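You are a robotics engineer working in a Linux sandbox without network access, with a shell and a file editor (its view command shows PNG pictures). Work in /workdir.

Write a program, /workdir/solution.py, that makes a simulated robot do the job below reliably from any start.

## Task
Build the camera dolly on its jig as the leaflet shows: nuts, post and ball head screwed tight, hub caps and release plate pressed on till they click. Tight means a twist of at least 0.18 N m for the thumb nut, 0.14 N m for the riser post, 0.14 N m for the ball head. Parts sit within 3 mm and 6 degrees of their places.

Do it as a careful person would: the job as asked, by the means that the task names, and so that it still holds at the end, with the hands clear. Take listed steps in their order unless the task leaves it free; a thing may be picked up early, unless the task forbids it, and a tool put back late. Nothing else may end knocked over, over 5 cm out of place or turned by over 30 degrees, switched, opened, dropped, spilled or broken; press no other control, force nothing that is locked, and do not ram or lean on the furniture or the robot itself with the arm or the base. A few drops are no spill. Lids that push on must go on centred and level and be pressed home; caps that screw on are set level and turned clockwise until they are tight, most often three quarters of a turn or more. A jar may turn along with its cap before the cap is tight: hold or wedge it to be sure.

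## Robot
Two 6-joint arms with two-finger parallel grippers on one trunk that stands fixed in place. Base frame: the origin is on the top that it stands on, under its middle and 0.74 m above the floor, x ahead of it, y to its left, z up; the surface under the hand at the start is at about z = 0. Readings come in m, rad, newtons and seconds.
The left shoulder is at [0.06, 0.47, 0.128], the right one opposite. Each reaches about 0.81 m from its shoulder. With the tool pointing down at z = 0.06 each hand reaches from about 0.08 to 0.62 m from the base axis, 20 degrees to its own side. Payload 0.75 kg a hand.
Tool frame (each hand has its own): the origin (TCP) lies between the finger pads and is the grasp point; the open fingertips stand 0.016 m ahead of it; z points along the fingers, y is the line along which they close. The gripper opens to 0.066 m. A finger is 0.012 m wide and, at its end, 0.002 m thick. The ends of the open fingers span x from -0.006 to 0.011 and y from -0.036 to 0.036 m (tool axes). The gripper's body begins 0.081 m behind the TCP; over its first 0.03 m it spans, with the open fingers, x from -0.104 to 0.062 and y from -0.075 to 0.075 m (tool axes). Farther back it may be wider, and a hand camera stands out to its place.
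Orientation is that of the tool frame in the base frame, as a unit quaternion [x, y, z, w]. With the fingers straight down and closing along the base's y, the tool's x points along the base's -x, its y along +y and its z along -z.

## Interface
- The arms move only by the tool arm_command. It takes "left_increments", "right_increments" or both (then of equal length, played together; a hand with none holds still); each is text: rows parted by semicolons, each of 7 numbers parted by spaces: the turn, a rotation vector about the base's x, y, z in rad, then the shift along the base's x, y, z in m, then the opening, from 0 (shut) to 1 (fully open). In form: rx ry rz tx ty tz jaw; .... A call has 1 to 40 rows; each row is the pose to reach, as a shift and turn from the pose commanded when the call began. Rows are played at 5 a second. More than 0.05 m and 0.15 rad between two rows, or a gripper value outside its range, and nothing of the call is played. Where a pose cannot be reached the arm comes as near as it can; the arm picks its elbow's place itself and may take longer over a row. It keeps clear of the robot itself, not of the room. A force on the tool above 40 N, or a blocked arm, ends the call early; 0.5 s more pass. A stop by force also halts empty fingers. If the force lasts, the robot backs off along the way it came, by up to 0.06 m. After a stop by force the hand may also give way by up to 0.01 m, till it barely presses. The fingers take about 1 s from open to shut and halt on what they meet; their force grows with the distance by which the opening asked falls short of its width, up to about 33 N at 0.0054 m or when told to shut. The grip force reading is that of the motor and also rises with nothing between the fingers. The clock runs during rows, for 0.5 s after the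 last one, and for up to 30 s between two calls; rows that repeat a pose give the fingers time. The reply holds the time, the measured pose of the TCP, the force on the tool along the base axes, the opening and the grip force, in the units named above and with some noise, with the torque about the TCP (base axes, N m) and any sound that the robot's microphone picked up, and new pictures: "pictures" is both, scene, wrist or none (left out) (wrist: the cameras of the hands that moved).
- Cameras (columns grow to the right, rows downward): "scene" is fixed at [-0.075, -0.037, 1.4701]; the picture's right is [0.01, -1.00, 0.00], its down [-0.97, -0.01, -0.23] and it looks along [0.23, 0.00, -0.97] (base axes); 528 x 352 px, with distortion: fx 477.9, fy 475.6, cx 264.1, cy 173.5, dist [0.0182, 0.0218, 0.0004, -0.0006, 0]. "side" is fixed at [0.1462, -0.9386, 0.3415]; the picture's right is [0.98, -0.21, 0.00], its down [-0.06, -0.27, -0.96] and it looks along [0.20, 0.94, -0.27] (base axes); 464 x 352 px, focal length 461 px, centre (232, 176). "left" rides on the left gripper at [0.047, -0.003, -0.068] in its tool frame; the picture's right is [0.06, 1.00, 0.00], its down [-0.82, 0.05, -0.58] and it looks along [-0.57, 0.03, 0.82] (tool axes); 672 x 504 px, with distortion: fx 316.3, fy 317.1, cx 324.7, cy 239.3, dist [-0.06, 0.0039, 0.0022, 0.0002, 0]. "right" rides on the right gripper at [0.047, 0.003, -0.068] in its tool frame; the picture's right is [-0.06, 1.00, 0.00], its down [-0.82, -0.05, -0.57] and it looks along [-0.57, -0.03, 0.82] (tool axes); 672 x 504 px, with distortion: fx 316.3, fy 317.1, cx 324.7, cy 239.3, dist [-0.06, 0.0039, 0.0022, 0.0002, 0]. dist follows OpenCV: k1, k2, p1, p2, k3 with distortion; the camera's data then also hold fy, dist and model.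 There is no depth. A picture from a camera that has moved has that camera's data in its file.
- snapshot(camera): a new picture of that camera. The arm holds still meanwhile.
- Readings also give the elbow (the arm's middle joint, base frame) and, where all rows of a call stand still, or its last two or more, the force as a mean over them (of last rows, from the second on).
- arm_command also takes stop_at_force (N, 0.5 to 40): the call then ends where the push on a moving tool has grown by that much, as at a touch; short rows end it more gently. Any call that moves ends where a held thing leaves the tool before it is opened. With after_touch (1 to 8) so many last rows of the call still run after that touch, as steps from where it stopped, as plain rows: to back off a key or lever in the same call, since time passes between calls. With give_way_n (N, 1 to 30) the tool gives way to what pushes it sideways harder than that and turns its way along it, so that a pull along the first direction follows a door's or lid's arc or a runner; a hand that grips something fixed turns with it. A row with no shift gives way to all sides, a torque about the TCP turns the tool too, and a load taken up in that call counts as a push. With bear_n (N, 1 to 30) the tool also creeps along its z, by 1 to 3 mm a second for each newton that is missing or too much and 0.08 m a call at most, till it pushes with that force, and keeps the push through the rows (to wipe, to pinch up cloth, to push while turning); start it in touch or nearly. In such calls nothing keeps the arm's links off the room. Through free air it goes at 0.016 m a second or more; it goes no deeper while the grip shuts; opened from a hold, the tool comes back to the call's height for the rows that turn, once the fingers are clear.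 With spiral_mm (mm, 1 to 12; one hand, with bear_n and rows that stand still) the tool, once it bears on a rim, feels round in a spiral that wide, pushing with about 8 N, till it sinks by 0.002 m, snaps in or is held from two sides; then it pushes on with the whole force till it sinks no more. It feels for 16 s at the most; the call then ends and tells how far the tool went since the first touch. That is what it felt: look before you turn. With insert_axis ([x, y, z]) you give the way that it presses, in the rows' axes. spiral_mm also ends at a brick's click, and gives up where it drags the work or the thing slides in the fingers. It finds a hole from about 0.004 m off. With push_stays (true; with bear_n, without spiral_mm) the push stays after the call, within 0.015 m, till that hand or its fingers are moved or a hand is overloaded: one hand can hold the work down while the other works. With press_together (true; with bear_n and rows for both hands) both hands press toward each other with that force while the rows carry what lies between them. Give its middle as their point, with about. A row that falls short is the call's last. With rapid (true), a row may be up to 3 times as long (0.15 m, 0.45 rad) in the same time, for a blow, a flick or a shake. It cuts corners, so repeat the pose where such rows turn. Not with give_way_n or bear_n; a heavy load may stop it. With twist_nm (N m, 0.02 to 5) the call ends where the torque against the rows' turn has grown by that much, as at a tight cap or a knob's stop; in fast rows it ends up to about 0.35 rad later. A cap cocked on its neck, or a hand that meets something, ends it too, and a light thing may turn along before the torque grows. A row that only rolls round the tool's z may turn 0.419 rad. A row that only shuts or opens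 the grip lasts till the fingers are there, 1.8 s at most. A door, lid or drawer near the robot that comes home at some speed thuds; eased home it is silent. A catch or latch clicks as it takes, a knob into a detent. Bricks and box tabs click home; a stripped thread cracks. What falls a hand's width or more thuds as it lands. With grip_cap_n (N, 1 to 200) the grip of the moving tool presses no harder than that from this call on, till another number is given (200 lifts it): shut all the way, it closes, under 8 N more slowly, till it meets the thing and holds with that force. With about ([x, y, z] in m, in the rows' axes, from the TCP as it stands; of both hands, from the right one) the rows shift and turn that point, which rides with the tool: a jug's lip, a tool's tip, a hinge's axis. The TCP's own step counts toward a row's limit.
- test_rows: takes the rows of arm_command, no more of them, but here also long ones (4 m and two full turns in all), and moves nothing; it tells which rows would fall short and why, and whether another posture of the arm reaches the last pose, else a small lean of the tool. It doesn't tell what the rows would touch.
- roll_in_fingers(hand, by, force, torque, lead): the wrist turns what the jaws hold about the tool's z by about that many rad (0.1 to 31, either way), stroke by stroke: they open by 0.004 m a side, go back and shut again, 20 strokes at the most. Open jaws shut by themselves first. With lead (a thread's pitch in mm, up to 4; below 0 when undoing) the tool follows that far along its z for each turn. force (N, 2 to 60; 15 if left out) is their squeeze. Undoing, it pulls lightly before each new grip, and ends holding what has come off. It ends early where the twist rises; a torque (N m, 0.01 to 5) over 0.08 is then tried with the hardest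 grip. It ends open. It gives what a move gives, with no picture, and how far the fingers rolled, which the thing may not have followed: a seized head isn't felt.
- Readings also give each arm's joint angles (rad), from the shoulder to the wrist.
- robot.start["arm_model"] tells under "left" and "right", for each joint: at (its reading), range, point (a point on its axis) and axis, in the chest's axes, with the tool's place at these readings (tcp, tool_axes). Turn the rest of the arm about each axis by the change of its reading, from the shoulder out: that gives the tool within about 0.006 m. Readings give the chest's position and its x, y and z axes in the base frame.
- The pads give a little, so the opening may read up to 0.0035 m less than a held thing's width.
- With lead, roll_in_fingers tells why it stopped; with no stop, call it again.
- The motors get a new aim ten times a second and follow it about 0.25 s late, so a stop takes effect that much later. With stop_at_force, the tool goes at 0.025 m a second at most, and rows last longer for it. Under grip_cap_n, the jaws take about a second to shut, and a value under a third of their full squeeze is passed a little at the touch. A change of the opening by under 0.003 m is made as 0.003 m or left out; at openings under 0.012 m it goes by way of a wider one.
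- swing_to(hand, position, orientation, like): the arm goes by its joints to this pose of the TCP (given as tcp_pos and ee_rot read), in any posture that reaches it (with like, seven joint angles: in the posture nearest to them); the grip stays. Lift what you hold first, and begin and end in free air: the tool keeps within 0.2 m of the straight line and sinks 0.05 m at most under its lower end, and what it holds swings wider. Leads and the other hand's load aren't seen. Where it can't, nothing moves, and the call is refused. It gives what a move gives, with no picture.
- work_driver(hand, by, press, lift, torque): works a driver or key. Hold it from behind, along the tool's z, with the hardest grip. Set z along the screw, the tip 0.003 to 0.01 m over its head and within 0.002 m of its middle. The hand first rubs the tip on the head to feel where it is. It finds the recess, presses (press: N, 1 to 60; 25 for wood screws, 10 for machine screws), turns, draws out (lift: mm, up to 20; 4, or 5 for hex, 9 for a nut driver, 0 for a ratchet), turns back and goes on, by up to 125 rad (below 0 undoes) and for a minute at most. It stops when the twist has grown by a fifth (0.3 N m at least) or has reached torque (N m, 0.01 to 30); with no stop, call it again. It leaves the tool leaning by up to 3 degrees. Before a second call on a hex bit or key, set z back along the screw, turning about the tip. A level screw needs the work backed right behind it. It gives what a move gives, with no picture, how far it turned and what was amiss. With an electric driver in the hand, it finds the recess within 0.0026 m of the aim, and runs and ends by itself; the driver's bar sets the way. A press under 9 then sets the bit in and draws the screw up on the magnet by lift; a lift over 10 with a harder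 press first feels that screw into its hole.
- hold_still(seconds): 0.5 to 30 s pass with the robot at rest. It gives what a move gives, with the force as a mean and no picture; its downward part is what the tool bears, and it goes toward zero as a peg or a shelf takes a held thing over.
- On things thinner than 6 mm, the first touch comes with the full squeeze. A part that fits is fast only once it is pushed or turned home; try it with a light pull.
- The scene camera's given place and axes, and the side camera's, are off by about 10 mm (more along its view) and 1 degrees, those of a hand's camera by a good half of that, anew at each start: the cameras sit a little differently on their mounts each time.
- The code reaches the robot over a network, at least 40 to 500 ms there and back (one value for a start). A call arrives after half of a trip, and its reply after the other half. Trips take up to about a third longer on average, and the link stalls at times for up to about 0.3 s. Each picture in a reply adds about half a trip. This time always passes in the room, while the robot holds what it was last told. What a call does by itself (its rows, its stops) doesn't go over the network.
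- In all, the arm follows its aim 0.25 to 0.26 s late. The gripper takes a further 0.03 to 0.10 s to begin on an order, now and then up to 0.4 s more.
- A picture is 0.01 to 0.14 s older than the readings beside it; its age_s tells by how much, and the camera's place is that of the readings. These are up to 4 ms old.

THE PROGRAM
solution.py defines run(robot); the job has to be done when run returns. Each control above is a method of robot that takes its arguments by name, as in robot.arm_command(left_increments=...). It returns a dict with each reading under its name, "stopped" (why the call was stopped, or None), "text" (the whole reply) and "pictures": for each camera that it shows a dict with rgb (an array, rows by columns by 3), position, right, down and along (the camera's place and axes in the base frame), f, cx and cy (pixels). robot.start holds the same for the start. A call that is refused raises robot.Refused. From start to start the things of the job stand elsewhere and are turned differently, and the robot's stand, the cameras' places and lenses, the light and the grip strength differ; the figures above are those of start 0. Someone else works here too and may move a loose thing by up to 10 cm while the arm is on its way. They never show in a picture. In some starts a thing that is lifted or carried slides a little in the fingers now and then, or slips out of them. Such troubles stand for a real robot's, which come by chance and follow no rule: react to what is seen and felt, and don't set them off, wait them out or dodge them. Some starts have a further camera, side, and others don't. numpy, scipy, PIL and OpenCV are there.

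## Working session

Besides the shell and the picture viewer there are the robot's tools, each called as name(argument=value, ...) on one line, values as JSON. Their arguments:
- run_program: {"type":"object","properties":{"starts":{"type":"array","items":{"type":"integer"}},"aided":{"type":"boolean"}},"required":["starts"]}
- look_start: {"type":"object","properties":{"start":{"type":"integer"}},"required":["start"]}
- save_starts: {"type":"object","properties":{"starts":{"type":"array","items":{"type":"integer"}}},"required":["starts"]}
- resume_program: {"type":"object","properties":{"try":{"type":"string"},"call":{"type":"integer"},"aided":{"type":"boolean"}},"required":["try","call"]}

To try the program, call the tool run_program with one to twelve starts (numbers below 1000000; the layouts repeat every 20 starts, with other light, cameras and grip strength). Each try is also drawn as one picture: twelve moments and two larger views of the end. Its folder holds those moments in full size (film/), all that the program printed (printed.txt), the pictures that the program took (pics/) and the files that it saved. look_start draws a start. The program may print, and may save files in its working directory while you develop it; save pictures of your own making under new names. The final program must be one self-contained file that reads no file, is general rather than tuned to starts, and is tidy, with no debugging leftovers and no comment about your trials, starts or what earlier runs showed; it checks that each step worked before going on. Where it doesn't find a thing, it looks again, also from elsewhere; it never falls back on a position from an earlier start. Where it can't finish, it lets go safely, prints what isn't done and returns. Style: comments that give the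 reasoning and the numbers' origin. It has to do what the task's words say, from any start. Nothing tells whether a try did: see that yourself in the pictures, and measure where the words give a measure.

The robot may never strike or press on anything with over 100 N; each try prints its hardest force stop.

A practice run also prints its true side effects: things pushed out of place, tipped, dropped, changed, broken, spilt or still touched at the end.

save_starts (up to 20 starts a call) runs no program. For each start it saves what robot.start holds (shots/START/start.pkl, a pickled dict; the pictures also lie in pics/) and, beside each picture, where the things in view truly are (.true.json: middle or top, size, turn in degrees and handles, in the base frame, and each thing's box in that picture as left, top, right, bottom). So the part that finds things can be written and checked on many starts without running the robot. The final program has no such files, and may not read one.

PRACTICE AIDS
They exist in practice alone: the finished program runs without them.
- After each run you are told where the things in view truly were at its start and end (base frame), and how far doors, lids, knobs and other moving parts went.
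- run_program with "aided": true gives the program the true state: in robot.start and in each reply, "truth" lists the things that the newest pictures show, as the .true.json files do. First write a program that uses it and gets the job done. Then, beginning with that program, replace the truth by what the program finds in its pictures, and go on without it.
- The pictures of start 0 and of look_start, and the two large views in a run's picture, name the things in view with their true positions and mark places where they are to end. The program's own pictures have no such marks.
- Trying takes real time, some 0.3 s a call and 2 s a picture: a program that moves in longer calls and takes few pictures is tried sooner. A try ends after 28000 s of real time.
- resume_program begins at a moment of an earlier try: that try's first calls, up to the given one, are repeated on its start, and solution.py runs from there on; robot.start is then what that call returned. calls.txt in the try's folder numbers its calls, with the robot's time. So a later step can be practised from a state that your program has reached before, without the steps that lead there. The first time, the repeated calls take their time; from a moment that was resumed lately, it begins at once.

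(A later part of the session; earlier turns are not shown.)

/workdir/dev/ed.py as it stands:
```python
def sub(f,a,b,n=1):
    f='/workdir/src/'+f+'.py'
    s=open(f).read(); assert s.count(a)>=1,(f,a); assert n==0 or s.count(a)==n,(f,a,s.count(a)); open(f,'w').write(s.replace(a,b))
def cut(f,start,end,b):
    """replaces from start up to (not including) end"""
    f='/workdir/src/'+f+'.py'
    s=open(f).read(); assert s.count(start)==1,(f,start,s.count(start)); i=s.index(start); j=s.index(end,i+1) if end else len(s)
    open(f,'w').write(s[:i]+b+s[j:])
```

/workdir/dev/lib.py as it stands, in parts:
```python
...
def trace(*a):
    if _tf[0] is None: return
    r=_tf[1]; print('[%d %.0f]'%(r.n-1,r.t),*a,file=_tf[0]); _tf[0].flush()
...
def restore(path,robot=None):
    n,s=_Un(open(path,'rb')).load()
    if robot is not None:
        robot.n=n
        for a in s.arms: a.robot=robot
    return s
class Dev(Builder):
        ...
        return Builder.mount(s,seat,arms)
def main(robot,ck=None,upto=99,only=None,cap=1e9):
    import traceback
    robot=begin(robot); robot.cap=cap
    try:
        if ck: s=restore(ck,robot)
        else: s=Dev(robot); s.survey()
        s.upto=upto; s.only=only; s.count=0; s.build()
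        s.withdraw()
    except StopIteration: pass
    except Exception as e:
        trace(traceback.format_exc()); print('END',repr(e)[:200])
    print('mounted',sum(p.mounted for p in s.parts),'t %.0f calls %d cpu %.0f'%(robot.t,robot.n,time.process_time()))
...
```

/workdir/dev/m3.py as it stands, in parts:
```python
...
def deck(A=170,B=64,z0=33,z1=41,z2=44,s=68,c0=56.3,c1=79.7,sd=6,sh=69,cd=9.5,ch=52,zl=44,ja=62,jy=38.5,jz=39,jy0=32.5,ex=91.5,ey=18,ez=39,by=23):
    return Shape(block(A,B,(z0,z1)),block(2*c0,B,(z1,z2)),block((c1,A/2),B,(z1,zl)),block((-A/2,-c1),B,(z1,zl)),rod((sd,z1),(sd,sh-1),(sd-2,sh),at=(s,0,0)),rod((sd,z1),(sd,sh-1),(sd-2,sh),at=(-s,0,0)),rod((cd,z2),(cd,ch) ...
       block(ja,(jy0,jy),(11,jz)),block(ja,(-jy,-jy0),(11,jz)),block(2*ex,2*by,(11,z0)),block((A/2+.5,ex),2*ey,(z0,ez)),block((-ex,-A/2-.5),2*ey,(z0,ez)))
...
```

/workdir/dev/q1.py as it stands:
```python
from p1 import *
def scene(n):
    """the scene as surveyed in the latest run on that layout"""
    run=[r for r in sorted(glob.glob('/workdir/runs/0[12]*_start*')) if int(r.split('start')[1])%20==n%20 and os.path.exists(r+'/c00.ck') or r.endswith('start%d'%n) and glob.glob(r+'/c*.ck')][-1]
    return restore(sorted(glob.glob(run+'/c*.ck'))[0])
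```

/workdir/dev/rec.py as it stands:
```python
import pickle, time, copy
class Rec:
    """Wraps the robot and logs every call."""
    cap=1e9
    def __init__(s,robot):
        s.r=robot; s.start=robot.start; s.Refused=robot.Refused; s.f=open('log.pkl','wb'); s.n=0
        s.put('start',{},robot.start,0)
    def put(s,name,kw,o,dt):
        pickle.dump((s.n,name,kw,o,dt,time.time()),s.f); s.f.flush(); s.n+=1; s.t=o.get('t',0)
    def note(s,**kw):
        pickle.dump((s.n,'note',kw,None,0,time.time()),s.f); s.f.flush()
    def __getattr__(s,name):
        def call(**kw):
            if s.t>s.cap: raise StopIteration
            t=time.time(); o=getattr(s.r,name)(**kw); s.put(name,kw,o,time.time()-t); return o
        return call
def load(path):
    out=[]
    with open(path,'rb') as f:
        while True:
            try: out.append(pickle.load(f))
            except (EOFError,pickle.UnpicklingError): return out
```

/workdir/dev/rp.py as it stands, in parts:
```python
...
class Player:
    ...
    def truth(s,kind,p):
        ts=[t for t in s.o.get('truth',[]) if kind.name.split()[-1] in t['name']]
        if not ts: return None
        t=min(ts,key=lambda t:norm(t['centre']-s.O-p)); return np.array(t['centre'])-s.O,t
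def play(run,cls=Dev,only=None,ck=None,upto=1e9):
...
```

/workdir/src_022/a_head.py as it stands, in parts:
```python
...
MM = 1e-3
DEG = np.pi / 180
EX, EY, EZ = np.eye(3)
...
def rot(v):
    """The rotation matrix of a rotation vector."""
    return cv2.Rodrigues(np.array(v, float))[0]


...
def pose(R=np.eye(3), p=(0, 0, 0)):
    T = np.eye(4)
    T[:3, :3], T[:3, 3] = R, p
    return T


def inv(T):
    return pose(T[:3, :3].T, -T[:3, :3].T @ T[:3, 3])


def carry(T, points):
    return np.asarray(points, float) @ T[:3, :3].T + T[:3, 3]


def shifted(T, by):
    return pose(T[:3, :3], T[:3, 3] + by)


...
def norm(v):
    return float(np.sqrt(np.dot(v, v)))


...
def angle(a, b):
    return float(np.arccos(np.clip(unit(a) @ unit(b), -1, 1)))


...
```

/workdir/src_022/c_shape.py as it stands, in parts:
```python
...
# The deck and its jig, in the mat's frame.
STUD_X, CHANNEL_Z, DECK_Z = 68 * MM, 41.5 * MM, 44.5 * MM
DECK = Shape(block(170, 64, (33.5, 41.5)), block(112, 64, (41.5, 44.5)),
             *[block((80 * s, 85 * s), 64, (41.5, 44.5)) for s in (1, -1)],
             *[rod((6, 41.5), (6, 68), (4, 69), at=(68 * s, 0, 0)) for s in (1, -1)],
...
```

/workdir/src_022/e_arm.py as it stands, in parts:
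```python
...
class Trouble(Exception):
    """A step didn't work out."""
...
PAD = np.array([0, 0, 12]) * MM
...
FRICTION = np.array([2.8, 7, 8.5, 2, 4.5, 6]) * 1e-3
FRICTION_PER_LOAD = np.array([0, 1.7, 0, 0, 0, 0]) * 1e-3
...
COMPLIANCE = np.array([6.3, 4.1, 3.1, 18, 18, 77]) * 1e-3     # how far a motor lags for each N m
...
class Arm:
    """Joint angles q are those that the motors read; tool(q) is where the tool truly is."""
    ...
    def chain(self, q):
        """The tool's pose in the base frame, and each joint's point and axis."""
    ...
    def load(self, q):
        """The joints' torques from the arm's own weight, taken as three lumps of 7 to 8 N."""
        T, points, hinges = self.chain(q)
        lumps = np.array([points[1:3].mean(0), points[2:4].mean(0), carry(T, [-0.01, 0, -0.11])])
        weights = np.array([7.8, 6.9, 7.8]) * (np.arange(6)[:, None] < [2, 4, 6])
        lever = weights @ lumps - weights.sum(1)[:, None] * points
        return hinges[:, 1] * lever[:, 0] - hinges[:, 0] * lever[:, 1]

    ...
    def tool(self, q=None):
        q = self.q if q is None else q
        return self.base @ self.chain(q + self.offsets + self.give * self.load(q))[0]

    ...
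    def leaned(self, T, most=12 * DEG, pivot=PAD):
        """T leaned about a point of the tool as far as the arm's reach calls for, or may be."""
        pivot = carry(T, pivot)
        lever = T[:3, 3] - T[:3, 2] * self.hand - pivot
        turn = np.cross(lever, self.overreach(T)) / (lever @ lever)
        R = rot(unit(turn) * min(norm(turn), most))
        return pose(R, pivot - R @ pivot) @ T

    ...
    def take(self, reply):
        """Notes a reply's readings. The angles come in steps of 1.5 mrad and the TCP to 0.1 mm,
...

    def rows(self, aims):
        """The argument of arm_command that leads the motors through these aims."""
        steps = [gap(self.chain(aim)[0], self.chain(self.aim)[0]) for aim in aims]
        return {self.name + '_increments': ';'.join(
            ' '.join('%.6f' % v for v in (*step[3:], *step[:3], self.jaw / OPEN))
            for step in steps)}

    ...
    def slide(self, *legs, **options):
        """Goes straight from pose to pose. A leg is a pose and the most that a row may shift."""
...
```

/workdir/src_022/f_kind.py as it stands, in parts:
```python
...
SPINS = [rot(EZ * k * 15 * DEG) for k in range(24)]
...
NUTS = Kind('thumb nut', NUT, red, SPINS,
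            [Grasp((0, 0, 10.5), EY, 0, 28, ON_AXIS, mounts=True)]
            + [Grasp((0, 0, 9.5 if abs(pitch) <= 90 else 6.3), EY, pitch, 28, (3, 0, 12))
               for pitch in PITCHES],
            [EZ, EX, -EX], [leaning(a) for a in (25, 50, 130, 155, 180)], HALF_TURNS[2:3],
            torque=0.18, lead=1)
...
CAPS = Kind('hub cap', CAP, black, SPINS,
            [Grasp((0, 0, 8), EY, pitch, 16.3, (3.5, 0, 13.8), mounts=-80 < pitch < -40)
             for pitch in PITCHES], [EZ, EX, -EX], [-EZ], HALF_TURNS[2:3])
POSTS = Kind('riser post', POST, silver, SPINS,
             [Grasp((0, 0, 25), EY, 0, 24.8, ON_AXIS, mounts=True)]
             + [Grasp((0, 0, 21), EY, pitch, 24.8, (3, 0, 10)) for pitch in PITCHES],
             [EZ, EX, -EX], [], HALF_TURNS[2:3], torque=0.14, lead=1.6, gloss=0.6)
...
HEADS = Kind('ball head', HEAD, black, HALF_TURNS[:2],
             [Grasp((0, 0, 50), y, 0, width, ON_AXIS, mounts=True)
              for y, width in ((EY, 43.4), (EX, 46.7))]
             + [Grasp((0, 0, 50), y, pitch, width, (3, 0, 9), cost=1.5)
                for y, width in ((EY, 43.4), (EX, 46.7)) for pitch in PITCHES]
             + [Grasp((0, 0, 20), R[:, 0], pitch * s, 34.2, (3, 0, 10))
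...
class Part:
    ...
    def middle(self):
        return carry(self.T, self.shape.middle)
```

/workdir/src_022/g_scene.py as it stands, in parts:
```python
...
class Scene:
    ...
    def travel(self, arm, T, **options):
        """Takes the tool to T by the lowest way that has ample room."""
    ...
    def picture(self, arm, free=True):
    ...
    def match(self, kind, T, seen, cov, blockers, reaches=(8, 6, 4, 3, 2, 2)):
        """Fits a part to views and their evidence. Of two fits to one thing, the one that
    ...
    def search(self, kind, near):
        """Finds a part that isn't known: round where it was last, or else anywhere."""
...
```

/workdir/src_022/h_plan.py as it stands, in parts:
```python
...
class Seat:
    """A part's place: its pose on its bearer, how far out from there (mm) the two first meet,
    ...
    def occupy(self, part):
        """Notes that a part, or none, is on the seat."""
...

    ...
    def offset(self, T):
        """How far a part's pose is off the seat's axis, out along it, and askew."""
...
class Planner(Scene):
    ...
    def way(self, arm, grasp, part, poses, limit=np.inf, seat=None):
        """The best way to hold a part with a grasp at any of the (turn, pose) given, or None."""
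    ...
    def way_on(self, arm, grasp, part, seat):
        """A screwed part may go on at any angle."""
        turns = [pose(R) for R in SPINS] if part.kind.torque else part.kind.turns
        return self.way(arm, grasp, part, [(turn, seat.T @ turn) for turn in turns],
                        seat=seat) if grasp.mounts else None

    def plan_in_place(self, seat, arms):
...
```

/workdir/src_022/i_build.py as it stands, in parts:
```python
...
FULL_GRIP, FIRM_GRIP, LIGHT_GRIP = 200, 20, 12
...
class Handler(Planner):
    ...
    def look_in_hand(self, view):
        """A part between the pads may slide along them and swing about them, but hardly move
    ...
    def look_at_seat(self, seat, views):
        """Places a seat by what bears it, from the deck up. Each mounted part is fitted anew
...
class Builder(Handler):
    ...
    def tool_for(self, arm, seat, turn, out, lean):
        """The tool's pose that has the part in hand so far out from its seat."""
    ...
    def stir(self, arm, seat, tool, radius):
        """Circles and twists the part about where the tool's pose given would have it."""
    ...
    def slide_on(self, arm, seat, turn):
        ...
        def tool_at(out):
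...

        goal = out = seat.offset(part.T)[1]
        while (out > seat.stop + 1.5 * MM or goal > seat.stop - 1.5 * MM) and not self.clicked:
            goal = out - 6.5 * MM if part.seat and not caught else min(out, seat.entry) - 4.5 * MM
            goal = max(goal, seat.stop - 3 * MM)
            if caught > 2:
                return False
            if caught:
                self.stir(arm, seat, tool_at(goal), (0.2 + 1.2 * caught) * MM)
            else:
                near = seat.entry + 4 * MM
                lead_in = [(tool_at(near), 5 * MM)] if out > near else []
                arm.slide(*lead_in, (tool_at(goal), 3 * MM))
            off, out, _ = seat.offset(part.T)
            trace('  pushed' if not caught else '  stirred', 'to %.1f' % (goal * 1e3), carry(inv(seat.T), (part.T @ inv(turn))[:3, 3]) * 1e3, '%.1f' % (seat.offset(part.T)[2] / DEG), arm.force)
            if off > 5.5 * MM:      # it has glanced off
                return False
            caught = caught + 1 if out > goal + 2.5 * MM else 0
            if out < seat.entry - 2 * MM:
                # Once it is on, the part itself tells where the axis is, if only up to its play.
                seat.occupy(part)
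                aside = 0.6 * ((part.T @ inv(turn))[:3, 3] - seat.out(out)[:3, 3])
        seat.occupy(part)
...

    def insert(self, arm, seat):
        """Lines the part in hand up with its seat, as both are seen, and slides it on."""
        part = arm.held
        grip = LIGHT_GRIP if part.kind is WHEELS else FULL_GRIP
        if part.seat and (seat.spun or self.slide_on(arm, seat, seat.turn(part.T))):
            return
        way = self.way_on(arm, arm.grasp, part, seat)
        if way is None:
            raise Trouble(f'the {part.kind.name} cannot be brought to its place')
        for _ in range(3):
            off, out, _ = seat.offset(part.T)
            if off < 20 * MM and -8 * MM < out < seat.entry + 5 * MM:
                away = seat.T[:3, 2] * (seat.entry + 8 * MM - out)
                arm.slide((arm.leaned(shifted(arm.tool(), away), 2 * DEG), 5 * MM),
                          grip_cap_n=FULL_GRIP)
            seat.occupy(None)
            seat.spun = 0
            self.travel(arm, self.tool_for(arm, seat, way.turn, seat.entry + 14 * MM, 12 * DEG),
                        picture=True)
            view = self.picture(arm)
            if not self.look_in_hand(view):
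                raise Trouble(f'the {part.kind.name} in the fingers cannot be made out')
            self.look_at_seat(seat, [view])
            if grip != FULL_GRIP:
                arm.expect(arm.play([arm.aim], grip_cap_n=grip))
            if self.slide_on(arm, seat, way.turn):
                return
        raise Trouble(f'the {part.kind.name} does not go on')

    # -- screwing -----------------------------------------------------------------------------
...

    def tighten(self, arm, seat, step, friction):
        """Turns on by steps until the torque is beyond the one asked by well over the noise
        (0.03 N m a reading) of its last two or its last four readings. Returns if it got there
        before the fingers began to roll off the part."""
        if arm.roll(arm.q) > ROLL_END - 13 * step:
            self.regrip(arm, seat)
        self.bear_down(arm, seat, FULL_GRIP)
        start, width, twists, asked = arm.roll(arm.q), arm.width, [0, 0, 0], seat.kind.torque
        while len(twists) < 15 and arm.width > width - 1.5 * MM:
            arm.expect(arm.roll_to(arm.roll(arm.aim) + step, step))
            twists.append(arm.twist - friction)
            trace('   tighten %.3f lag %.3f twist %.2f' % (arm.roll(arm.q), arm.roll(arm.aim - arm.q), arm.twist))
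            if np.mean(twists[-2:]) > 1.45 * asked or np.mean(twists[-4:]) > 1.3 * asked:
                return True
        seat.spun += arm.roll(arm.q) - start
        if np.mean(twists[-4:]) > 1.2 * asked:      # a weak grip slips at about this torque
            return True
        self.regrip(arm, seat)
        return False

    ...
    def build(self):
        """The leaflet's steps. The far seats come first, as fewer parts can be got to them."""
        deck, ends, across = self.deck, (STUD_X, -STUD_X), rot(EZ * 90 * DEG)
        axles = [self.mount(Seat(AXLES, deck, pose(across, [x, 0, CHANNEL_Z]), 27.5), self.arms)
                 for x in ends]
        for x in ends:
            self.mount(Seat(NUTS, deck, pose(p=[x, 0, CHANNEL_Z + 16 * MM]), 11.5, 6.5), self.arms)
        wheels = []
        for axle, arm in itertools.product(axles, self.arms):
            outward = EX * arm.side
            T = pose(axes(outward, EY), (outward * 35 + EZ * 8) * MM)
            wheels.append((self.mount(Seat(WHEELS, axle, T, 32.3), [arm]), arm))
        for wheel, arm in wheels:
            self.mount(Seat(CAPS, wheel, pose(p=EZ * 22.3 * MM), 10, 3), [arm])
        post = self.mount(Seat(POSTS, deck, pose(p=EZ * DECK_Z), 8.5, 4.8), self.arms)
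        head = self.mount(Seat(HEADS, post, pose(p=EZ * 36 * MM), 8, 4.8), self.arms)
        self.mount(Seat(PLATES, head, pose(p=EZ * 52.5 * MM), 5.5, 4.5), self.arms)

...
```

View /workdir/v/a.png

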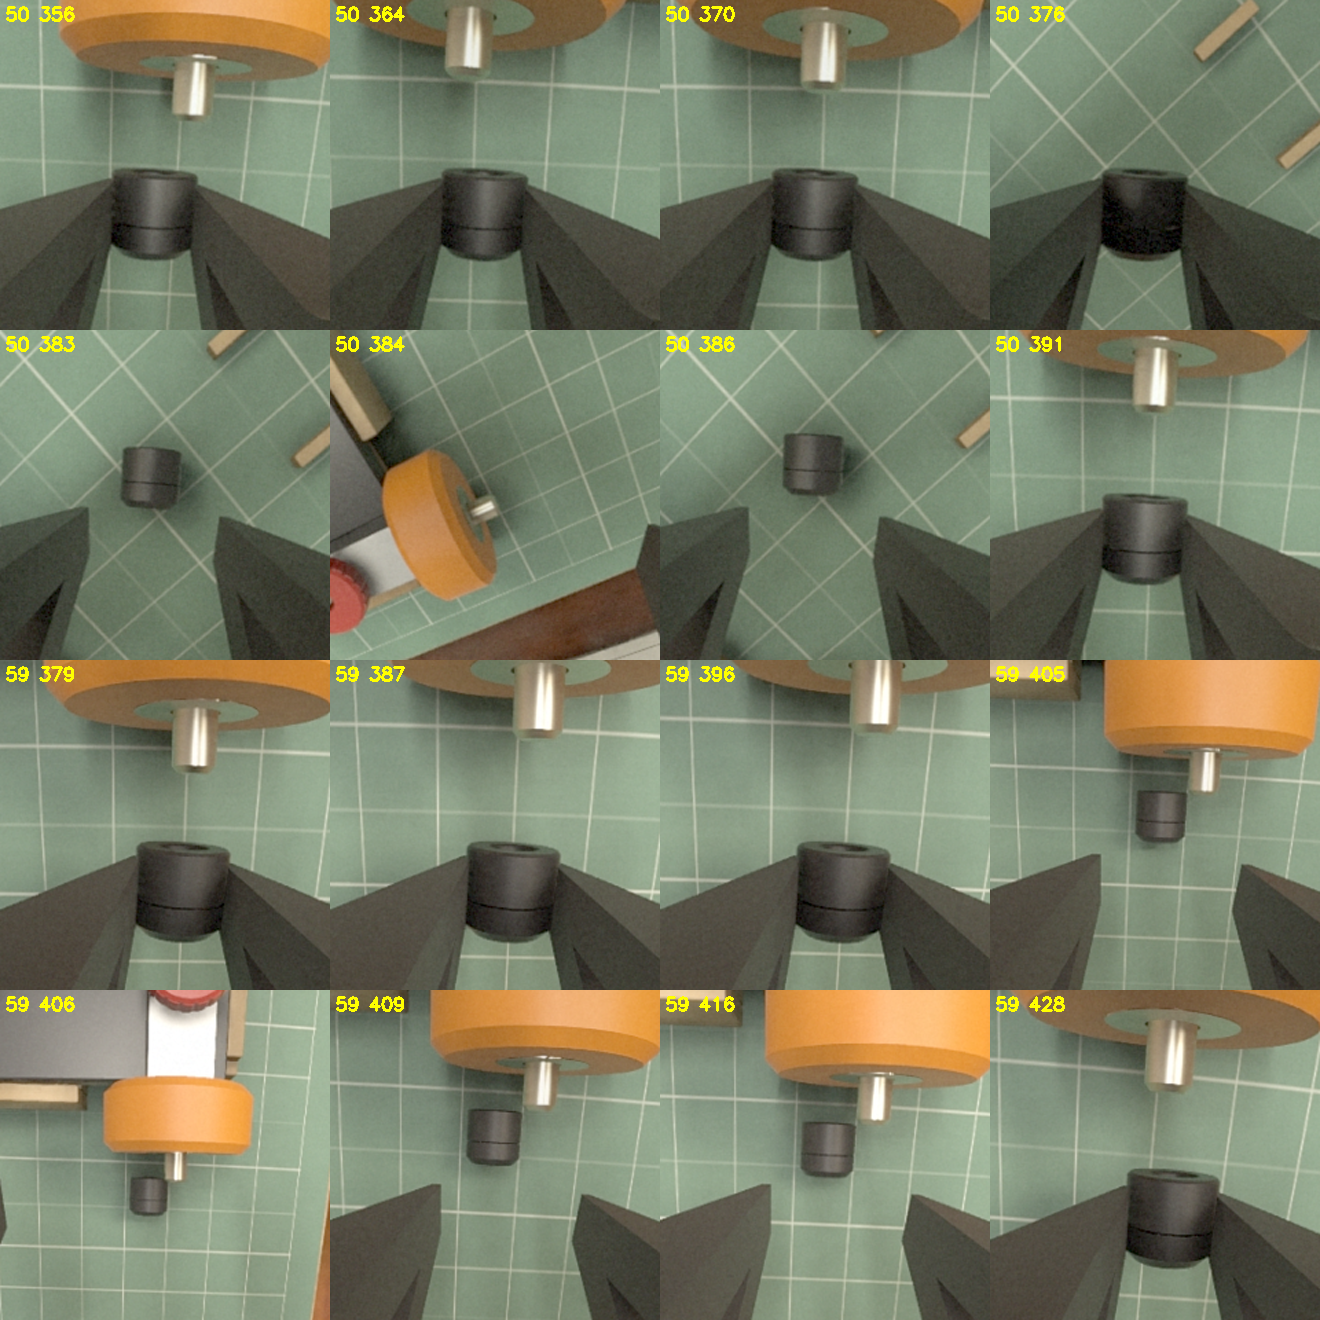

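```bash
cd /workdir/dev; cat sim.py | head -60; cat > y3.py <<'E'
"""drift that the compliance predicts for each insertion"""
from rp import *
import sys,re
run=sys.argv[1]
tr=open('/workdir/runs/%s/trace.txt'%run).read().split('\n')
log={l[0]:l for l in load('/workdir/runs/%s/log.pkl'%run) if l[1]!='note'}
s=restore('/workdir/runs/%s/c14.ck'%run); k=None; done=set()
for l in tr:
    m=re.search(r'checkpoint c(\d+)',l)
    if m: k=int(m.group(1))
    if ' pushed' in l and k not in done:
        done.add(k); n=int(re.match(r'\[(\d+)',l).group(1)); kw,o=log[n][2],log[n][3]
        arm=s.arms['right_increments' in kw]; arm.held=None; arm.take(o)
        T,points,hinges=arm.chain(arm.q); J=np.cross(hinges,carry(T,PAD)-points).T
        C=J@np.diag(COMPLIANCE)@J.T; a=-EY*arm.side if 4<=k<12 else -EZ
        d=C@a; fr=FRICTION+FRICTION_PER_LOAD*np.abs(arm.load(arm.q))
        print(k,arm.name[0],'mm/N %.2f'%(d@a*1e3),'drift',d/(d@a)-a,'K_aa %.1f N/mm'%(a@np.linalg.inv(C)@a/1e3),'play mm',np.linalg.norm(J*fr,axis=0)*1e3,l.split('to')[1][:32])
E
python3 y3.py 021_start29; python3 y3.py 021_start37 | sed -n 5,12p
```

```text
"""kinematic stand-in for the robot, to catch errors before a real try"""
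from lib import *
class Dry:
    class Refused(Exception): pass
    def __init__(s,n):
        s.start=pickle.load(open(f'/workdir/shots/{n}/start.pkl','rb')); s.o=dict(s.start); s.a={h:Arm(Fake(s.start),h) for h in ('left','right')}
        s.T={h:a.chain(a.q)[0] for h,a in s.a.items()}
    def out(s,h,T,pic):
        a=s.a[h]; q=a.unchain(T); q=q+SAG*a.load(q); s.T[h]=T; s.o=dict(s.o); s.o[h+'_joint angles']=np.insert(q,2,0); s.o[h+'_tcp_pos']=a.chain(q)[0][:3,3]
        p=dict(s.start['pictures'][h]); p['rgb']=p['rgb']*0+50; s.o['pictures']={h:p} if pic else {}; return s.o
    def swing_to(s,hand,position,orientation,like): s.o['t']+=0.9; return s.out(hand,pose(Rotation.from_quat(orientation).as_matrix(),position),False)
    def arm_command(s,**k):
        h='left' if 'left_increments' in k else 'right'; R=np.array([[float(x) for x in r.split()] for r in k[h+'_increments'].split(';')])
        d=np.diff(np.r_[np.zeros((1,7)),R],axis=0); assert np.linalg.norm(d[:,3:6],axis=1).max()<0.05; s.o['t']+=0.2*len(R)+0.5
        Ts=[s.T[h]]+[nudged(s.T[h],np.r_[r[3:6],r[:3]]) for r in R]
        for A,B in zip(Ts,Ts[1:]):
            g=gap(B,A); assert norm(g[3:])<0.15 or (norm(g[3:])<0.419 and norm(g[:3])<2e-4 and norm(np.cross(g[3:],A[:3,2]))<1e-3),g
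        return s.out(h,nudged(s.T[h],np.r_[R[-1,3:6],R[-1,:3]]),k.get('pictures')=='wrist')
0 l mm/N 1.49 drift [-0.12  0.17  0.00] K_aa 0.7 N/mm play mm [ 1.52 11.30  3.17  0.42  0.95  0.00]  23.0 [-0.28 -0.67 22.55] 0.1 [ 
1 r mm/N 1.89 drift [-0.08 -0.28  0.00] K_aa 0.6 N/mm play mm [ 1.67 12.47  3.54  0.40  0.95  0.00]  23.0 [ 0.52 -0.79 23.79] 0.4 [1
2 l mm/N 1.46 drift [-0.11  0.13  0.00] K_aa 0.7 N/mm play mm [ 1.52 11.22  3.07  0.42  0.95  0.00]  7.0 [0.11 0.12 7.23] 0.2 [ 1.30
3 l mm/N 1.09 drift [-0.13  0.26  0.00] K_aa 1.0 N/mm play mm [1.27 8.19 3.48 0.41 0.95 0.00]  7.0 [-0.65  0.69 10.25] 0.1 [0.
4 l mm/N 1.64 drift [-0.31  0.00  0.25] K_aa 0.8 N/mm play mm [1.37 8.99 3.71 0.38 0.95 0.00]  27.8 [-0.55 -0.68 31.37] 0.4 [-
5 r mm/N 1.69 drift [-0.56  0.00  0.31] K_aa 0.9 N/mm play mm [ 1.67 12.55  3.53  0.40  0.95  0.00]  27.8 [ 1.18 -0.61 28.46] 0.3 [-
6 l mm/N 1.42 drift [-0.16  0.00  0.12] K_aa 0.8 N/mm play mm [1.09 6.59 3.59 0.39 0.95 0.00]  27.8 [-0.80  0.57 30.33] 0.2 [-
7 r mm/N 1.29 drift [-0.35  0.00  0.45] K_aa 1.1 N/mm play mm [1.46 9.93 3.80 0.36 0.95 0.00]  27.8 [ 1.24 -0.29 28.79] 0.3 [-
8 l mm/N 1.59 drift [-0.32  0.00  0.27] K_aa 0.8 N/mm play mm [1.37 8.97 3.74 0.37 0.95 0.00]  5.5 [-0.38 -0.54  6.67] 0.1 [-5
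9 r mm/N 1.44 drift [-0.61  0.00  0.41] K_aa 1.2 N/mm play mm [ 1.68 12.08  3.83  0.34  0.95  0.00]  5.5 [ 1.00 -3.82 10.04] 0.4 [ -
10 l mm/N 1.12 drift [-0.07  0.00  0.42] K_aa 1.2 N/mm play mm [1.10 6.02 3.96 0.32 0.95 0.00]  5.5 [-0.75  0.13  6.00] 0.2 [-3
11 r mm/N 1.26 drift [-0.36  0.00  0.47] K_aa 1.1 N/mm play mm [1.48 9.96 3.82 0.36 0.95 0.00]  5.5 [1.11 0.61 5.13] 0.2 [-4.30
12 l mm/N 1.26 drift [-0.15  0.24  0.00] K_aa 0.9 N/mm play mm [1.38 9.37 3.44 0.41 0.95 0.00]  4.0 [-0.60 -0.70  5.69] 0.4 [ 0
13 l mm/N 1.28 drift [-0.05  0.14  0.00] K_aa 0.8 N/mm play mm [1.38 9.30 3.16 0.42 0.95 0.00]  3.5 [ 1.18 -0.67  8.39] 0.4 [ 3
14 l mm/N 1.27 drift [-0.02  0.10  0.00] K_aa 0.8 N/mm play mm [1.39 9.52 3.06 0.42 0.95 0.00]  0.5 [-0.44 -0.07  3.01] 0.3 [ 1
4 l mm/N 1.56 drift [-0.50  0.00  0.33] K_aa 1.0 N/mm play mm [ 1.59 11.68  3.59  0.40  0.95  0.00]  27.8 [-0.96  0.01 28.11] 0.1 [-
5 r mm/N 1.43 drift [-0.27  0.00  0.29] K_aa 0.9 N/mm play mm [1.27 8.11 3.57 0.39 0.95 0.00]  27.8 [ 0.85 -0.16 29.37] 0.3 [-
6 l mm/N 1.24 drift [-0.26  0.00  0.48] K_aa 1.1 N/mm play mm [1.41 9.36 3.85 0.35 0.95 0.00]  27.8 [-0.98 -0.07 26.84] 0.3 [-
7 r mm/N 1.34 drift [-0.14  0.00  0.13] K_aa 0.8 N/mm play mm [1.05 6.23 3.57 0.39 0.95 0.00]  27.8 [ 1.14 -0.03 27.38] 0.2 [-
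8 l mm/N 1.58 drift [-0.51  0.00  0.30] K_aa 0.9 N/mm play mm [ 1.59 11.67  3.55  0.40  0.95  0.00]  5.5 [-1.79 -2.69 10.35] 0.3 [-7
9 r mm/N 1.36 drift [-0.25  0.00  0.33] K_aa 1.0 N/mm play mm [1.28 7.79 3.90 0.34 0.95 0.00]  5.5 [ 1.16 -0.57  5.41] 0.2 [-5
10 l mm/N 1.24 drift [-0.27  0.00  0.48] K_aa 1.1 N/mm play mm [1.41 9.32 3.85 0.35 0.95 0.00]  5.5 [-1.07 -0.05  5.18] 0.4 [-2
11 r mm/N 1.06 drift [0.04 0.00 0.50] K_aa 1.4 N/mm play mm [1.04 5.41 4.05 0.29 0.95 0.00]  5.5 [0.64 0.08 6.45] 0.3 [-3.10
```

```bash
cd /workdir/dev; cat > y4.py <<'E'
"""model vs truth of the part in hand, at hover (replay)"""
from rp import *
import sys
class H(Dev):
    def slide_on(s,arm,seat,turn):
        p=arm.held; t=s.r.truth(p.kind,p.middle)
        if t is not None: print('R',p.kind.name.split()[-1],arm.name[0],*np.round((t[0]-p.middle)*1e3,2),'seat z %.2f'%(seat.T[2,3]*1e3),'z %.2f'%(p.middle[2]*1e3),flush=True)
        return Dev.slide_on(s,arm,seat,turn)
    def mount(s,seat,arms):
        if seat.kind is POSTS: raise Done
        return Dev.mount(s,seat,arms)
for run in sys.argv[1:]:
    try: play(run,H,ck='c04')
    except AssertionError as e: print('diverged',run,str(e)[:80])
E
(SRC=/workdir/src_021 timeout 560 python3 y4.py 021_start{20,21,22,24,26,28} > /tmp/y4a.txt 2>&1 &  SRC=/workdir/src_021 timeout 560 python3 y4.py 021_start{29,30,31,32,33,37} > /tmp/y4b.txt 2>&1; wait); grep -hv "^R" /tmp/y4?.txt | head; python3 - <<'E'
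import numpy as np,collections
d=collections.defaultdict(list)
for f in 'ab':
    for l in open('/tmp/y4%s.txt'%f):
        w=l.split()
        if w[0]=='R': d[w[1],w[2]].append([float(x) for x in w[3:6]]+[float(w[8])])
for k,v in d.items(): v=np.array(v); print(k,len(v),np.round(v.mean(0),2),np.round(v.std(0),2))
E
```

```text
hub cap: the hub cap is not where it was
wheel: the right arm was stopped: stopped in row 4 (right hand): the held thing left the tool; the commanded pose is now the measured one
wheel: the right arm was stopped: stopped in row 4 (right hand): the held thing left the tool; the commanded pose is now the measured one
hub cap: the hub cap is not where it was
wheel: the left arm was stopped: stopped in row 4 (left hand): the held thing left the tool; the commanded pose is now the measured one
hub cap: the hub cap is not where it was
('wheel', 'l') 24 [ 0.11 -0.3  -0.36 49.51] [0.34 0.31 0.29 0.03]
('wheel', 'r') 24 [ 1.000e-02 -1.500e-01 -4.400e-01  4.949e+01] [0.4  0.3  0.35 0.02]
('cap', 'l') 24 [ 0.16 -0.23 -0.36 49.54] [0.32 0.33 0.39 0.02]
('cap', 'r') 25 [ 0.1  -0.25 -0.28 49.56] [0.31 0.37 0.35 0.03]
```

```bash
cd /workdir/runs; grep -l "hub cap is not where" 021_*/trace.txt 020_*/trace.txt; for f in $(grep -l "hub cap is not where" 021_*/trace.txt); do echo == $f; grep -B14 "TROUBLE the hub cap is not where" $f | grep -v "twin\|   view" | cut -c1-150; done; grep -h "grabbed w .* of 16.3" 021_*/trace.txt | awk '{print $5}' | sort -n | tr '\n' ' '
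```

```text
021_start26/trace.txt
021_start29/trace.txt
021_start33/trace.txt
020_start1/trace.txt
== 021_start26/trace.txt
[290 614]   pushed to 0.0 [ 0.04 -0.41  2.21] 0.2 [-5.10  7.70 -0.50]
[294 626]   braced [ 3.06 -0.91  0.52 -2.68 -0.35 -4.09] [-4.20 -9.90  1.30]
[295 627]    press left 12 [ 1.73 -0.99 -0.59 -2.99 -2.78 -5.88] [ 0.20 13.30  3.10] False w 15.1
[295 627]    press right 12 [ 1.18 -0.12  0.41  2.07  0.40 -5.66] [  2.40 -13.30   0.70] False w 26.1
[296 629]     ['heard: snap']
[296 629]     ['heard: snap']
[296 629]    press left 19 [ 1.46 -1.97 -0.33 -7.25 -3.85 -6.71] [-4.50 27.00  2.40] True w 15.1
[296 629]    press right 19 [ 1.28 -0.03  0.70  2.56  0.55 -6.49] [ -1.50 -21.70  -0.30] True w 26.1
[302 637] == checkpoint c09 call 302
[302 637] plan hub cap 0 7.2 right pick 4.5 slack 5.0 tilt 15 [ -79.95 -149.99   19.09] None
[304 644]   track hub cap 0.05 0.06 [  0.94   1.47   0.13 -21.48  -1.02   8.89] tilt 88.9
[304 644] TROUBLE the hub cap is not where it was
== 021_start29/trace.txt
[320 712]   pushed to 0.2 [-0.62 -0.42  1.78] 0.2 [-6.50  6.90 -1.20]
[323 718]   braced [ 2.36 -0.83  0.87 -2.25  0.02 -3.04] [ -7.20 -10.30  -0.10]
[324 719]    press left 12 [ 0.20 -0.17  0.03  1.85 -1.14 -6.65] [-0.20 14.90  2.00] False w 15.0
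[324 719]    press right 12 [ 3.04  0.21  0.26  5.87 -8.45 -7.97] [ 5.60 -9.60  1.80] False w 26.2
[325 721]     ['heard: snap']
[325 721]     ['heard: snap']
[325 721]    press left 19 [ 0.18 -0.83 -0.08 -0.24 -2.61 -8.17] [-5.40 24.80 -2.10] True w 15.0
[325 721]    press right 19 [  5.14   0.40   0.87  10.48 -19.18 -10.35] [  2.10 -22.40  -0.20] True w 26.6
[331 730] == checkpoint c09 call 331
[331 730] plan hub cap 0 7.3 right pick 4.3 slack 5.0 tilt 15 [ -79.97 -150.02   19.10] None
[333 736]   track hub cap 0.05 0.05 [  0.89   2.14   0.06 -12.42  -2.21  -6.73] tilt 89.3
[333 736] TROUBLE the hub cap is not where it was
== 021_start33/trace.txt
[333 699]   pushed to 0.0 [-0.70  0.13  2.55] 0.2 [-5.40 11.70  1.20]
[336 704]   braced [ 1.29 -0.13 -0.38  2.79 -3.63 -5.15] [-3.90 -9.90  2.40]
[337 705]    press left 12 [ 0.39 -0.45 -0.01  4.12 -3.06 -3.01] [-3.60 19.80  4.70] False w 15.0
[337 705]    press right 12 [ 0.68  0.49  0.39 -0.55 -5.69  7.10] [  1.20 -14.30  -1.40] False w 26.0
[338 707]     ['heard: snap']
[338 707]     ['heard: snap']
[338 707]    press left 19 [ 0.27 -2.04  0.22 -1.89 -8.67 -8.70] [-5.90 28.80  3.80] True w 15.0
[338 707]    press right 19 [ 0.50  0.51  0.47 -0.44 -4.30  5.99] [ -0.60 -21.10  -4.40] True w 26.0
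[344 715] == checkpoint c11 call 344
[344 715] plan hub cap 0 6.9 right pick 4.3 slack 5.0 tilt 15 [ -80.03 -219.98   19.15] None
[346 720]   track hub cap 0.05 0.05 [  1.23  -0.71   0.01  -3.18  -0.70 -19.79] tilt 89.7
[346 720] TROUBLE the hub cap is not where it was
15.0 15.0 15.0 15.0 15.0 15.0 15.0 15.0 15.0 15.0 15.0 15.0 15.0 15.0 15.0 15.0 15.0 15.0 15.0 15.0 15.0 15.0 15.0 15.0 15.0 15.0 15.0 15.0 15.0 15.0 15.0 15.0 15.0 15.0 15.1 15.1 15.1 15.1 15.1 15.1 15.1 15.1 15.1 15.1 15.1 15.2 15.2 15.2 
```

```bash
cd /workdir/dev; cat > /tmp/fix2.py <<'E'
from ed import *
sub('e_arm','''    def rows(self, aims):
''','''    def drift(self, point, direction):
        """How far a point of the tool that is held up slides aside for each metre by which the
        aim lies beyond it in that direction: by up to two thirds of that, in some postures."""
        _, points, hinges = self.chain(self.q)
        J = np.cross(hinges @ self.base[:3, :3].T, point - carry(self.base, points))
        give = J.T @ (COMPLIANCE * (J @ direction))
        return direction - give / (give @ direction)

    def rows(self, aims):
''')
sub('i_build','''                self.stir(arm, seat, tool_at(goal), (0.2 + 1.2 * caught) * MM)
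''','''                drift = 0 if part.seat else arm.drift(part.T[:3, 3], -axis) * (out - goal)
                self.stir(arm, seat, shifted(tool_at(goal), -drift), (0.2 + 1.2 * caught) * MM)
''')
sub('i_build','''    def insert(self, arm, seat):
''','''    def draw_off(self, arm, seat):
        """Takes the part in hand clear of its seat, if it is on it or against it."""
        off, out, _ = seat.offset(arm.held.T)
        if off < 20 * MM and -8 * MM < out < seat.entry + 5 * MM:
            away = seat.T[:3, 2] * (seat.entry + 8 * MM - out)
            arm.slide((arm.leaned(shifted(arm.tool(), away), 2 * DEG), 5 * MM),
                      grip_cap_n=FULL_GRIP)
        seat.occupy(None)
        seat.spun = 0

    def insert(self, arm, seat):
''')
cut('i_build','''            off, out, _ = seat.offset(part.T)
            if off < 20 * MM and -8 * MM < out''','''            self.travel(arm, self.tool_for(arm, seat, way.turn''','''            self.draw_off(arm, seat)
''')
sub('i_build','''                return
        raise Trouble(f'the {part.kind.name} does not go on')''','''                return
        self.draw_off(arm, seat)
        raise Trouble(f'the {part.kind.name} does not go on')''')
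sub('i_build','''    def tighten(self, arm, seat, step, friction):
''','''    def short_of_square(self, arm):
        """Whether the ball head, whose clamp the pads lie flat on, has a few degrees to go to
        stand square with the deck."""
        x, y, _ = arm.tool()[:3, 1] @ self.deck.T[:3, :3]
        trace('   square %.1f' % ((np.arctan2(y, x) / DEG + 45) % 90 - 45))
        return 2 * DEG < np.arctan2(y, x) % (np.pi / 2) < 9 * DEG

    def tighten(self, arm, seat, step, friction):
''')
sub('i_build','''            if np.mean(twists[-2:]) > 1.45 * asked or np.mean(twists[-4:]) > 1.3 * asked:
                return True
''','''            tight = np.mean(twists[-2:]) > 1.45 * asked or np.mean(twists[-4:]) > 1.3 * asked
            if tight and not (seat.kind is HEADS and self.short_of_square(arm)):
                return True
''')
sub('i_build','''(outward * 35 + EZ * 8) * MM)''','''outward * 35 * MM + EZ * (PIN_Z - CHANNEL_Z))''')
sub('i_build','''        head = self.mount(Seat(HEADS, post, pose(p=EZ * 36 * MM), 8, 4.8), self.arms)
''','''        # The leaflet shows the clamp lying across the deck. The head comes tight 1 to 10 degrees
        # short of three whole turns, so it is set on a little clockwise of that.
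        ahead = rot(-EZ * 3 * DEG) @ across
        head = self.mount(Seat(HEADS, post, pose(ahead, EZ * 36 * MM), 8, 4.8), self.arms)
''')
sub('c_shape','''STUD_X, CHANNEL_Z, DECK_Z = 68 * MM, 41.5 * MM, 44.5 * MM
''','''STUD_X, CHANNEL_Z, DECK_Z = 68 * MM, 41.5 * MM, 44.5 * MM
PIN_Z = 50.2 * MM       # the height at which wheels and caps slide onto the axles most freely
''')
sub('h_plan','''        """A screwed part may go on at any angle."""
        turns = [pose(R) for R in SPINS] if part.kind.torque else part.kind.turns
        return self.way(arm, grasp, part, [(turn, seat.T @ turn) for turn in turns],
                        seat=seat) if grasp.mounts else None
''','''        poses = [(turn, seat.T @ turn) for turn in part.kind.turns]
        return self.way(arm, grasp, part, poses, seat=seat) if grasp.mounts else None
''')
E
PYTHONPATH=. python3 /tmp/fix2.py; diff -r ../src_022 ../src; python3 mk.py; cat d1.py; python3 -c "
from lib import *
for k in (NUTS,POSTS,HEADS): print(k.shape.middle*1e3)"
```

```text
diff -r ../src_022/c_shape.py ../src/c_shape.py
114a115
> PIN_Z = 50.2 * MM       # the height at which wheels and caps slide onto the axles most freely
diff -r ../src_022/e_arm.py ../src/e_arm.py
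249a250,257
>     def drift(self, point, direction):
>         """How far a point of the tool that is held up slides aside for each metre by which the
>         aim lies beyond it in that direction: by up to two thirds of that, in some postures."""
>         _, points, hinges = self.chain(self.q)
>         J = np.cross(hinges @ self.base[:3, :3].T, point - carry(self.base, points))
>         give = J.T @ (COMPLIANCE * (J @ direction))
>         return direction - give / (give @ direction)
> 
diff -r ../src_022/h_plan.py ../src/h_plan.py
140,143c140,141
<         """A screwed part may go on at any angle."""
<         turns = [pose(R) for R in SPINS] if part.kind.torque else part.kind.turns
<         return self.way(arm, grasp, part, [(turn, seat.T @ turn) for turn in turns],
<                         seat=seat) if grasp.mounts else None
---
>         poses = [(turn, seat.T @ turn) for turn in part.kind.turns]
>         return self.way(arm, grasp, part, poses, seat=seat) if grasp.mounts else None
diff -r ../src_022/i_build.py ../src/i_build.py
282c282,283
<                 self.stir(arm, seat, tool_at(goal), (0.2 + 1.2 * caught) * MM)
---
>                 drift = 0 if part.seat else arm.drift(part.T[:3, 3], -axis) * (out - goal)
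>                 self.stir(arm, seat, shifted(tool_at(goal), -drift), (0.2 + 1.2 * caught) * MM)
298a300,309
>     def draw_off(self, arm, seat):
>         """Takes the part in hand clear of its seat, if it is on it or against it."""
>         off, out, _ = seat.offset(arm.held.T)
>         if off < 20 * MM and -8 * MM < out < seat.entry + 5 * MM:
>             away = seat.T[:3, 2] * (seat.entry + 8 * MM - out)
>             arm.slide((arm.leaned(shifted(arm.tool(), away), 2 * DEG), 5 * MM),
>                       grip_cap_n=FULL_GRIP)
>         seat.occupy(None)
>         seat.spun = 0
> 
309,315c320
<             off, out, _ = seat.offset(part.T)
<             if off < 20 * MM and -8 * MM < out < seat.entry + 5 * MM:
<                 away = seat.T[:3, 2] * (seat.entry + 8 * MM - out)
<                 arm.slide((arm.leaned(shifted(arm.tool(), away), 2 * DEG), 5 * MM),
<                           grip_cap_n=FULL_GRIP)
<             seat.occupy(None)
<             seat.spun = 0
---
>             self.draw_off(arm, seat)
325a331
>         self.draw_off(arm, seat)
369a376,382
>     def short_of_square(self, arm):
>         """Whether the ball head, whose clamp the pads lie flat on, has a few degrees to go to
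>         stand square with the deck."""
>         x, y, _ = arm.tool()[:3, 1] @ self.deck.T[:3, :3]
>         trace('   square %.1f' % ((np.arctan2(y, x) / DEG + 45) % 90 - 45))
>         return 2 * DEG < np.arctan2(y, x) % (np.pi / 2) < 9 * DEG
> 
382c395,396
<             if np.mean(twists[-2:]) > 1.45 * asked or np.mean(twists[-4:]) > 1.3 * asked:
---
>             tight = np.mean(twists[-2:]) > 1.45 * asked or np.mean(twists[-4:]) > 1.3 * asked
>             if tight and not (seat.kind is HEADS and self.short_of_square(arm)):
580c594
<             T = pose(axes(outward, EY), (outward * 35 + EZ * 8) * MM)
---
>             T = pose(axes(outward, EY), outward * 35 * MM + EZ * (PIN_Z - CHANNEL_Z))
585c599,602
<         head = self.mount(Seat(HEADS, post, pose(p=EZ * 36 * MM), 8, 4.8), self.arms)
---
>         # The leaflet shows the clamp lying across the deck. The head comes tight 1 to 10 degrees
>         # short of three whole turns, so it is set on a little clockwise of that.
>         ahead = rot(-EZ * 3 * DEG) @ across
>         head = self.mount(Seat(HEADS, post, pose(ahead, EZ * 36 * MM), 8, 4.8), self.arms)
undefined set() unused {'run'} unread attrs set()
2316 lines
from q1 import *
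from sim import Dry
import lib,os
os.makedirs('/tmp/dry',exist_ok=True); os.chdir('/tmp/dry')
n=int(sys.argv[1]); s0=scene(n); np.random.seed(n)
class D(Dry):
    def arm_command(s,**k):
        hs=[h for h in ('left','right') if h+'_increments' in k]
        for h in hs:
            o=Dry.arm_command(s,**{x:v for x,v in k.items() if 'incr' not in x or h in x}); a=[a for a in S.arms if a.name==h][0]
            o[h+'_gripper_width']=a.jaw if a.jaw else cur[0]
            o[h+'_moment']=[0,0,0.5*(a.jaw==0)*(np.random.rand()<0.7)]
        o['stopped']='the torque grew' if 'twist_nm' in k and k['twist_nm']<0.11 and np.random.rand()<0.7 else None
        o['text']='heard: snap' if S.seat and S.seat.kind in (CAPS,PLATES) and S.pressing and np.random.rand()<0.5 else ''
        return o
cur=[0]
class B(Dev):
    seat=None; pressing=False
    def sight(s,p,T,*a,**k): return Match(T,0.8,10)
    def mount(s,seat,arms): s.seat=seat; return Dev.mount(s,seat,arms)
    def track_deck(s,v): pass
    def press(s,d):
        s.pressing=True; Dev.press(s,d); s.pressing=False
    def grab(s,part,way): cur[0]=way.grasp.width; return Dev.grab(s,part,way)
lib.greenish=lambda rgb: np.ones(rgb.shape[:2],bool)
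View.grid_points=lambda s:None
lib.FRICTION[:]=0; lib.FRICTION_PER_LOAD[:]=0; lib.COMPLIANCE[:]*=0.1
r=begin(D(n)); S=B(r); S.parts=s0.parts; S.leaflet=s0.leaflet
for a,b in zip(S.arms,s0.arms): a.set_calibration(b.calibration); a.resync()
S.build(); S.withdraw(); print(r.t,r.n,time.process_time())
[0.00 0.00 7.00]
[ 0.00  0.00 22.00]
[ 0.00  0.00 28.25]
```

```bash
cd /workdir/dev; sed -i 's/def main(robot,ck=None,upto=99,only=None,cap=1e9):/def main(robot,ck=None,upto=99,only=None,cap=1e9,cls=None):/; s/else: s=Dev(robot); s.survey()/else: s=(cls or Dev)(robot); s.survey()/' lib.py
cat > x1.py <<'E'
"""practice: caps aimed 2.5 mm off on purpose, stirred with and without the drift allowed for"""
from lib import *
import lib
real=Arm.drift
class X(Dev):
    caps=0
    def insert(s,arm,seat):
        part=arm.held
        if part.kind is CAPS and not part.seat and not getattr(seat,'tried',False):
            seat.tried=True; s.caps+=1; true=seat.on_bearer; phase=s.arms[0].calibration[0]*1e3
            way=s.way_on(arm,arm.grasp,part,seat)
            try:
                for k in range(4 if way else 0):
                    s.travel(arm,s.tool_for(arm,seat,way.turn,seat.entry+14*MM,12*DEG),picture=True)
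                    view=s.picture(arm)
                    if not s.look_in_hand(view): break
                    s.look_at_seat(seat,[view])
                    new=(k+(s.caps-1)//2)%2; a=phase+k*np.pi/2; e=2.2*np.array([np.cos(a),np.sin(a),0])
                    Arm.drift=real if new else (lambda *a:np.zeros(3))
                    seat.on_bearer=shifted(true,e*MM); n=arm.robot.n
                    ok=s.slide_on(arm,seat,way.turn); seat.on_bearer=true; Arm.drift=real
                    lib.trace('TRIAL',s.caps,'new' if new else 'old','%.1f %.1f'%(e[0],e[1]),ok,arm.robot.n-n)
                    if s.clicked: return
                    s.draw_off(arm,seat)
            finally: seat.on_bearer=true; Arm.drift=real
        return Dev.insert(s,arm,seat)
E
cat > /workdir/solution.py <<'E'
import sys,os
sys.path.insert(0,'/workdir/dev')
from x1 import *
def run(robot):
    main(robot,cap=2200,cls=X)
E
sed 's/class B(Dev)/from x1 import X\nclass B(X)/' d1.py > d2.py; python3 d2.py 3; grep -c TRIAL /tmp/dry/trace.txt; grep "TRIAL\|square\|TROUBLE\|plan ball" /tmp/dry/trace.txt | tail -8; for n in 5 9; do python3 d1.py $n; grep "square\|TROUBLE\|plan ball\|plan rel" /tmp/dry/trace.txt; done
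```

```text
1020.5999999999974 594 14.810372455
16
[392 668] TRIAL 3 old 0.3 -2.2 True 3
[418 709] TRIAL 4 new 2.2 0.3 True 3
[423 715] TRIAL 4 old -0.3 2.2 True 3
[428 721] TRIAL 4 new -2.2 -0.3 True 3
[433 726] TRIAL 4 old 0.3 -2.2 True 3
[511 869] plan ball head 1 10.8 right pick 2.5 slack 5.0 tilt 32 [ 189.18 -260.00   21.45] [   0.00 -105.00   11.00]
[524 898] plan ball head 0 -2.3 right pick 0.1 slack 5.0 tilt 0 [   0.00 -105.00   39.25] None
[572 979]    square -31.0
901.1999999999981 494 14.764240616
[416 760] plan ball head 1 10.8 right pick 3.8 slack 5.0 tilt 42 [ 168.38 -257.16   19.82] [ -42.00 -115.00   11.00]
[427 785] plan ball head 0 0.7 right pick 0.0 slack 5.0 tilt 0 [ -42.00 -115.00   39.25] None
[474 866]    square -28.1
[477 870] plan release plate 0 -2.7 right pick 0.1 slack 5.0 tilt 0 [-134.45  -75.57   18.31] None
908.7999999999973 517 23.897375504
[421 732] plan ball head 2 14.8 right pick 0.0 slack 5.0 tilt 3 [ 126.23 -349.77   30.67] [   0.00 -247.37   27.73]
[434 757] plan ball head 1 10.0 right pick 2.8 slack 5.0 tilt 39 [   0.00 -275.00   33.60] [-110.00 -115.00   11.00]
[445 782] plan ball head 0 0.7 left pick 0.1 slack 5.0 tilt 0 [-110.00 -115.00   39.25] None
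[494 870]    square 42.9
[497 874] plan release plate 0 1.0 left pick 0.9 slack 3.5 tilt 0 [-174.45 -129.54    7.31] None
```

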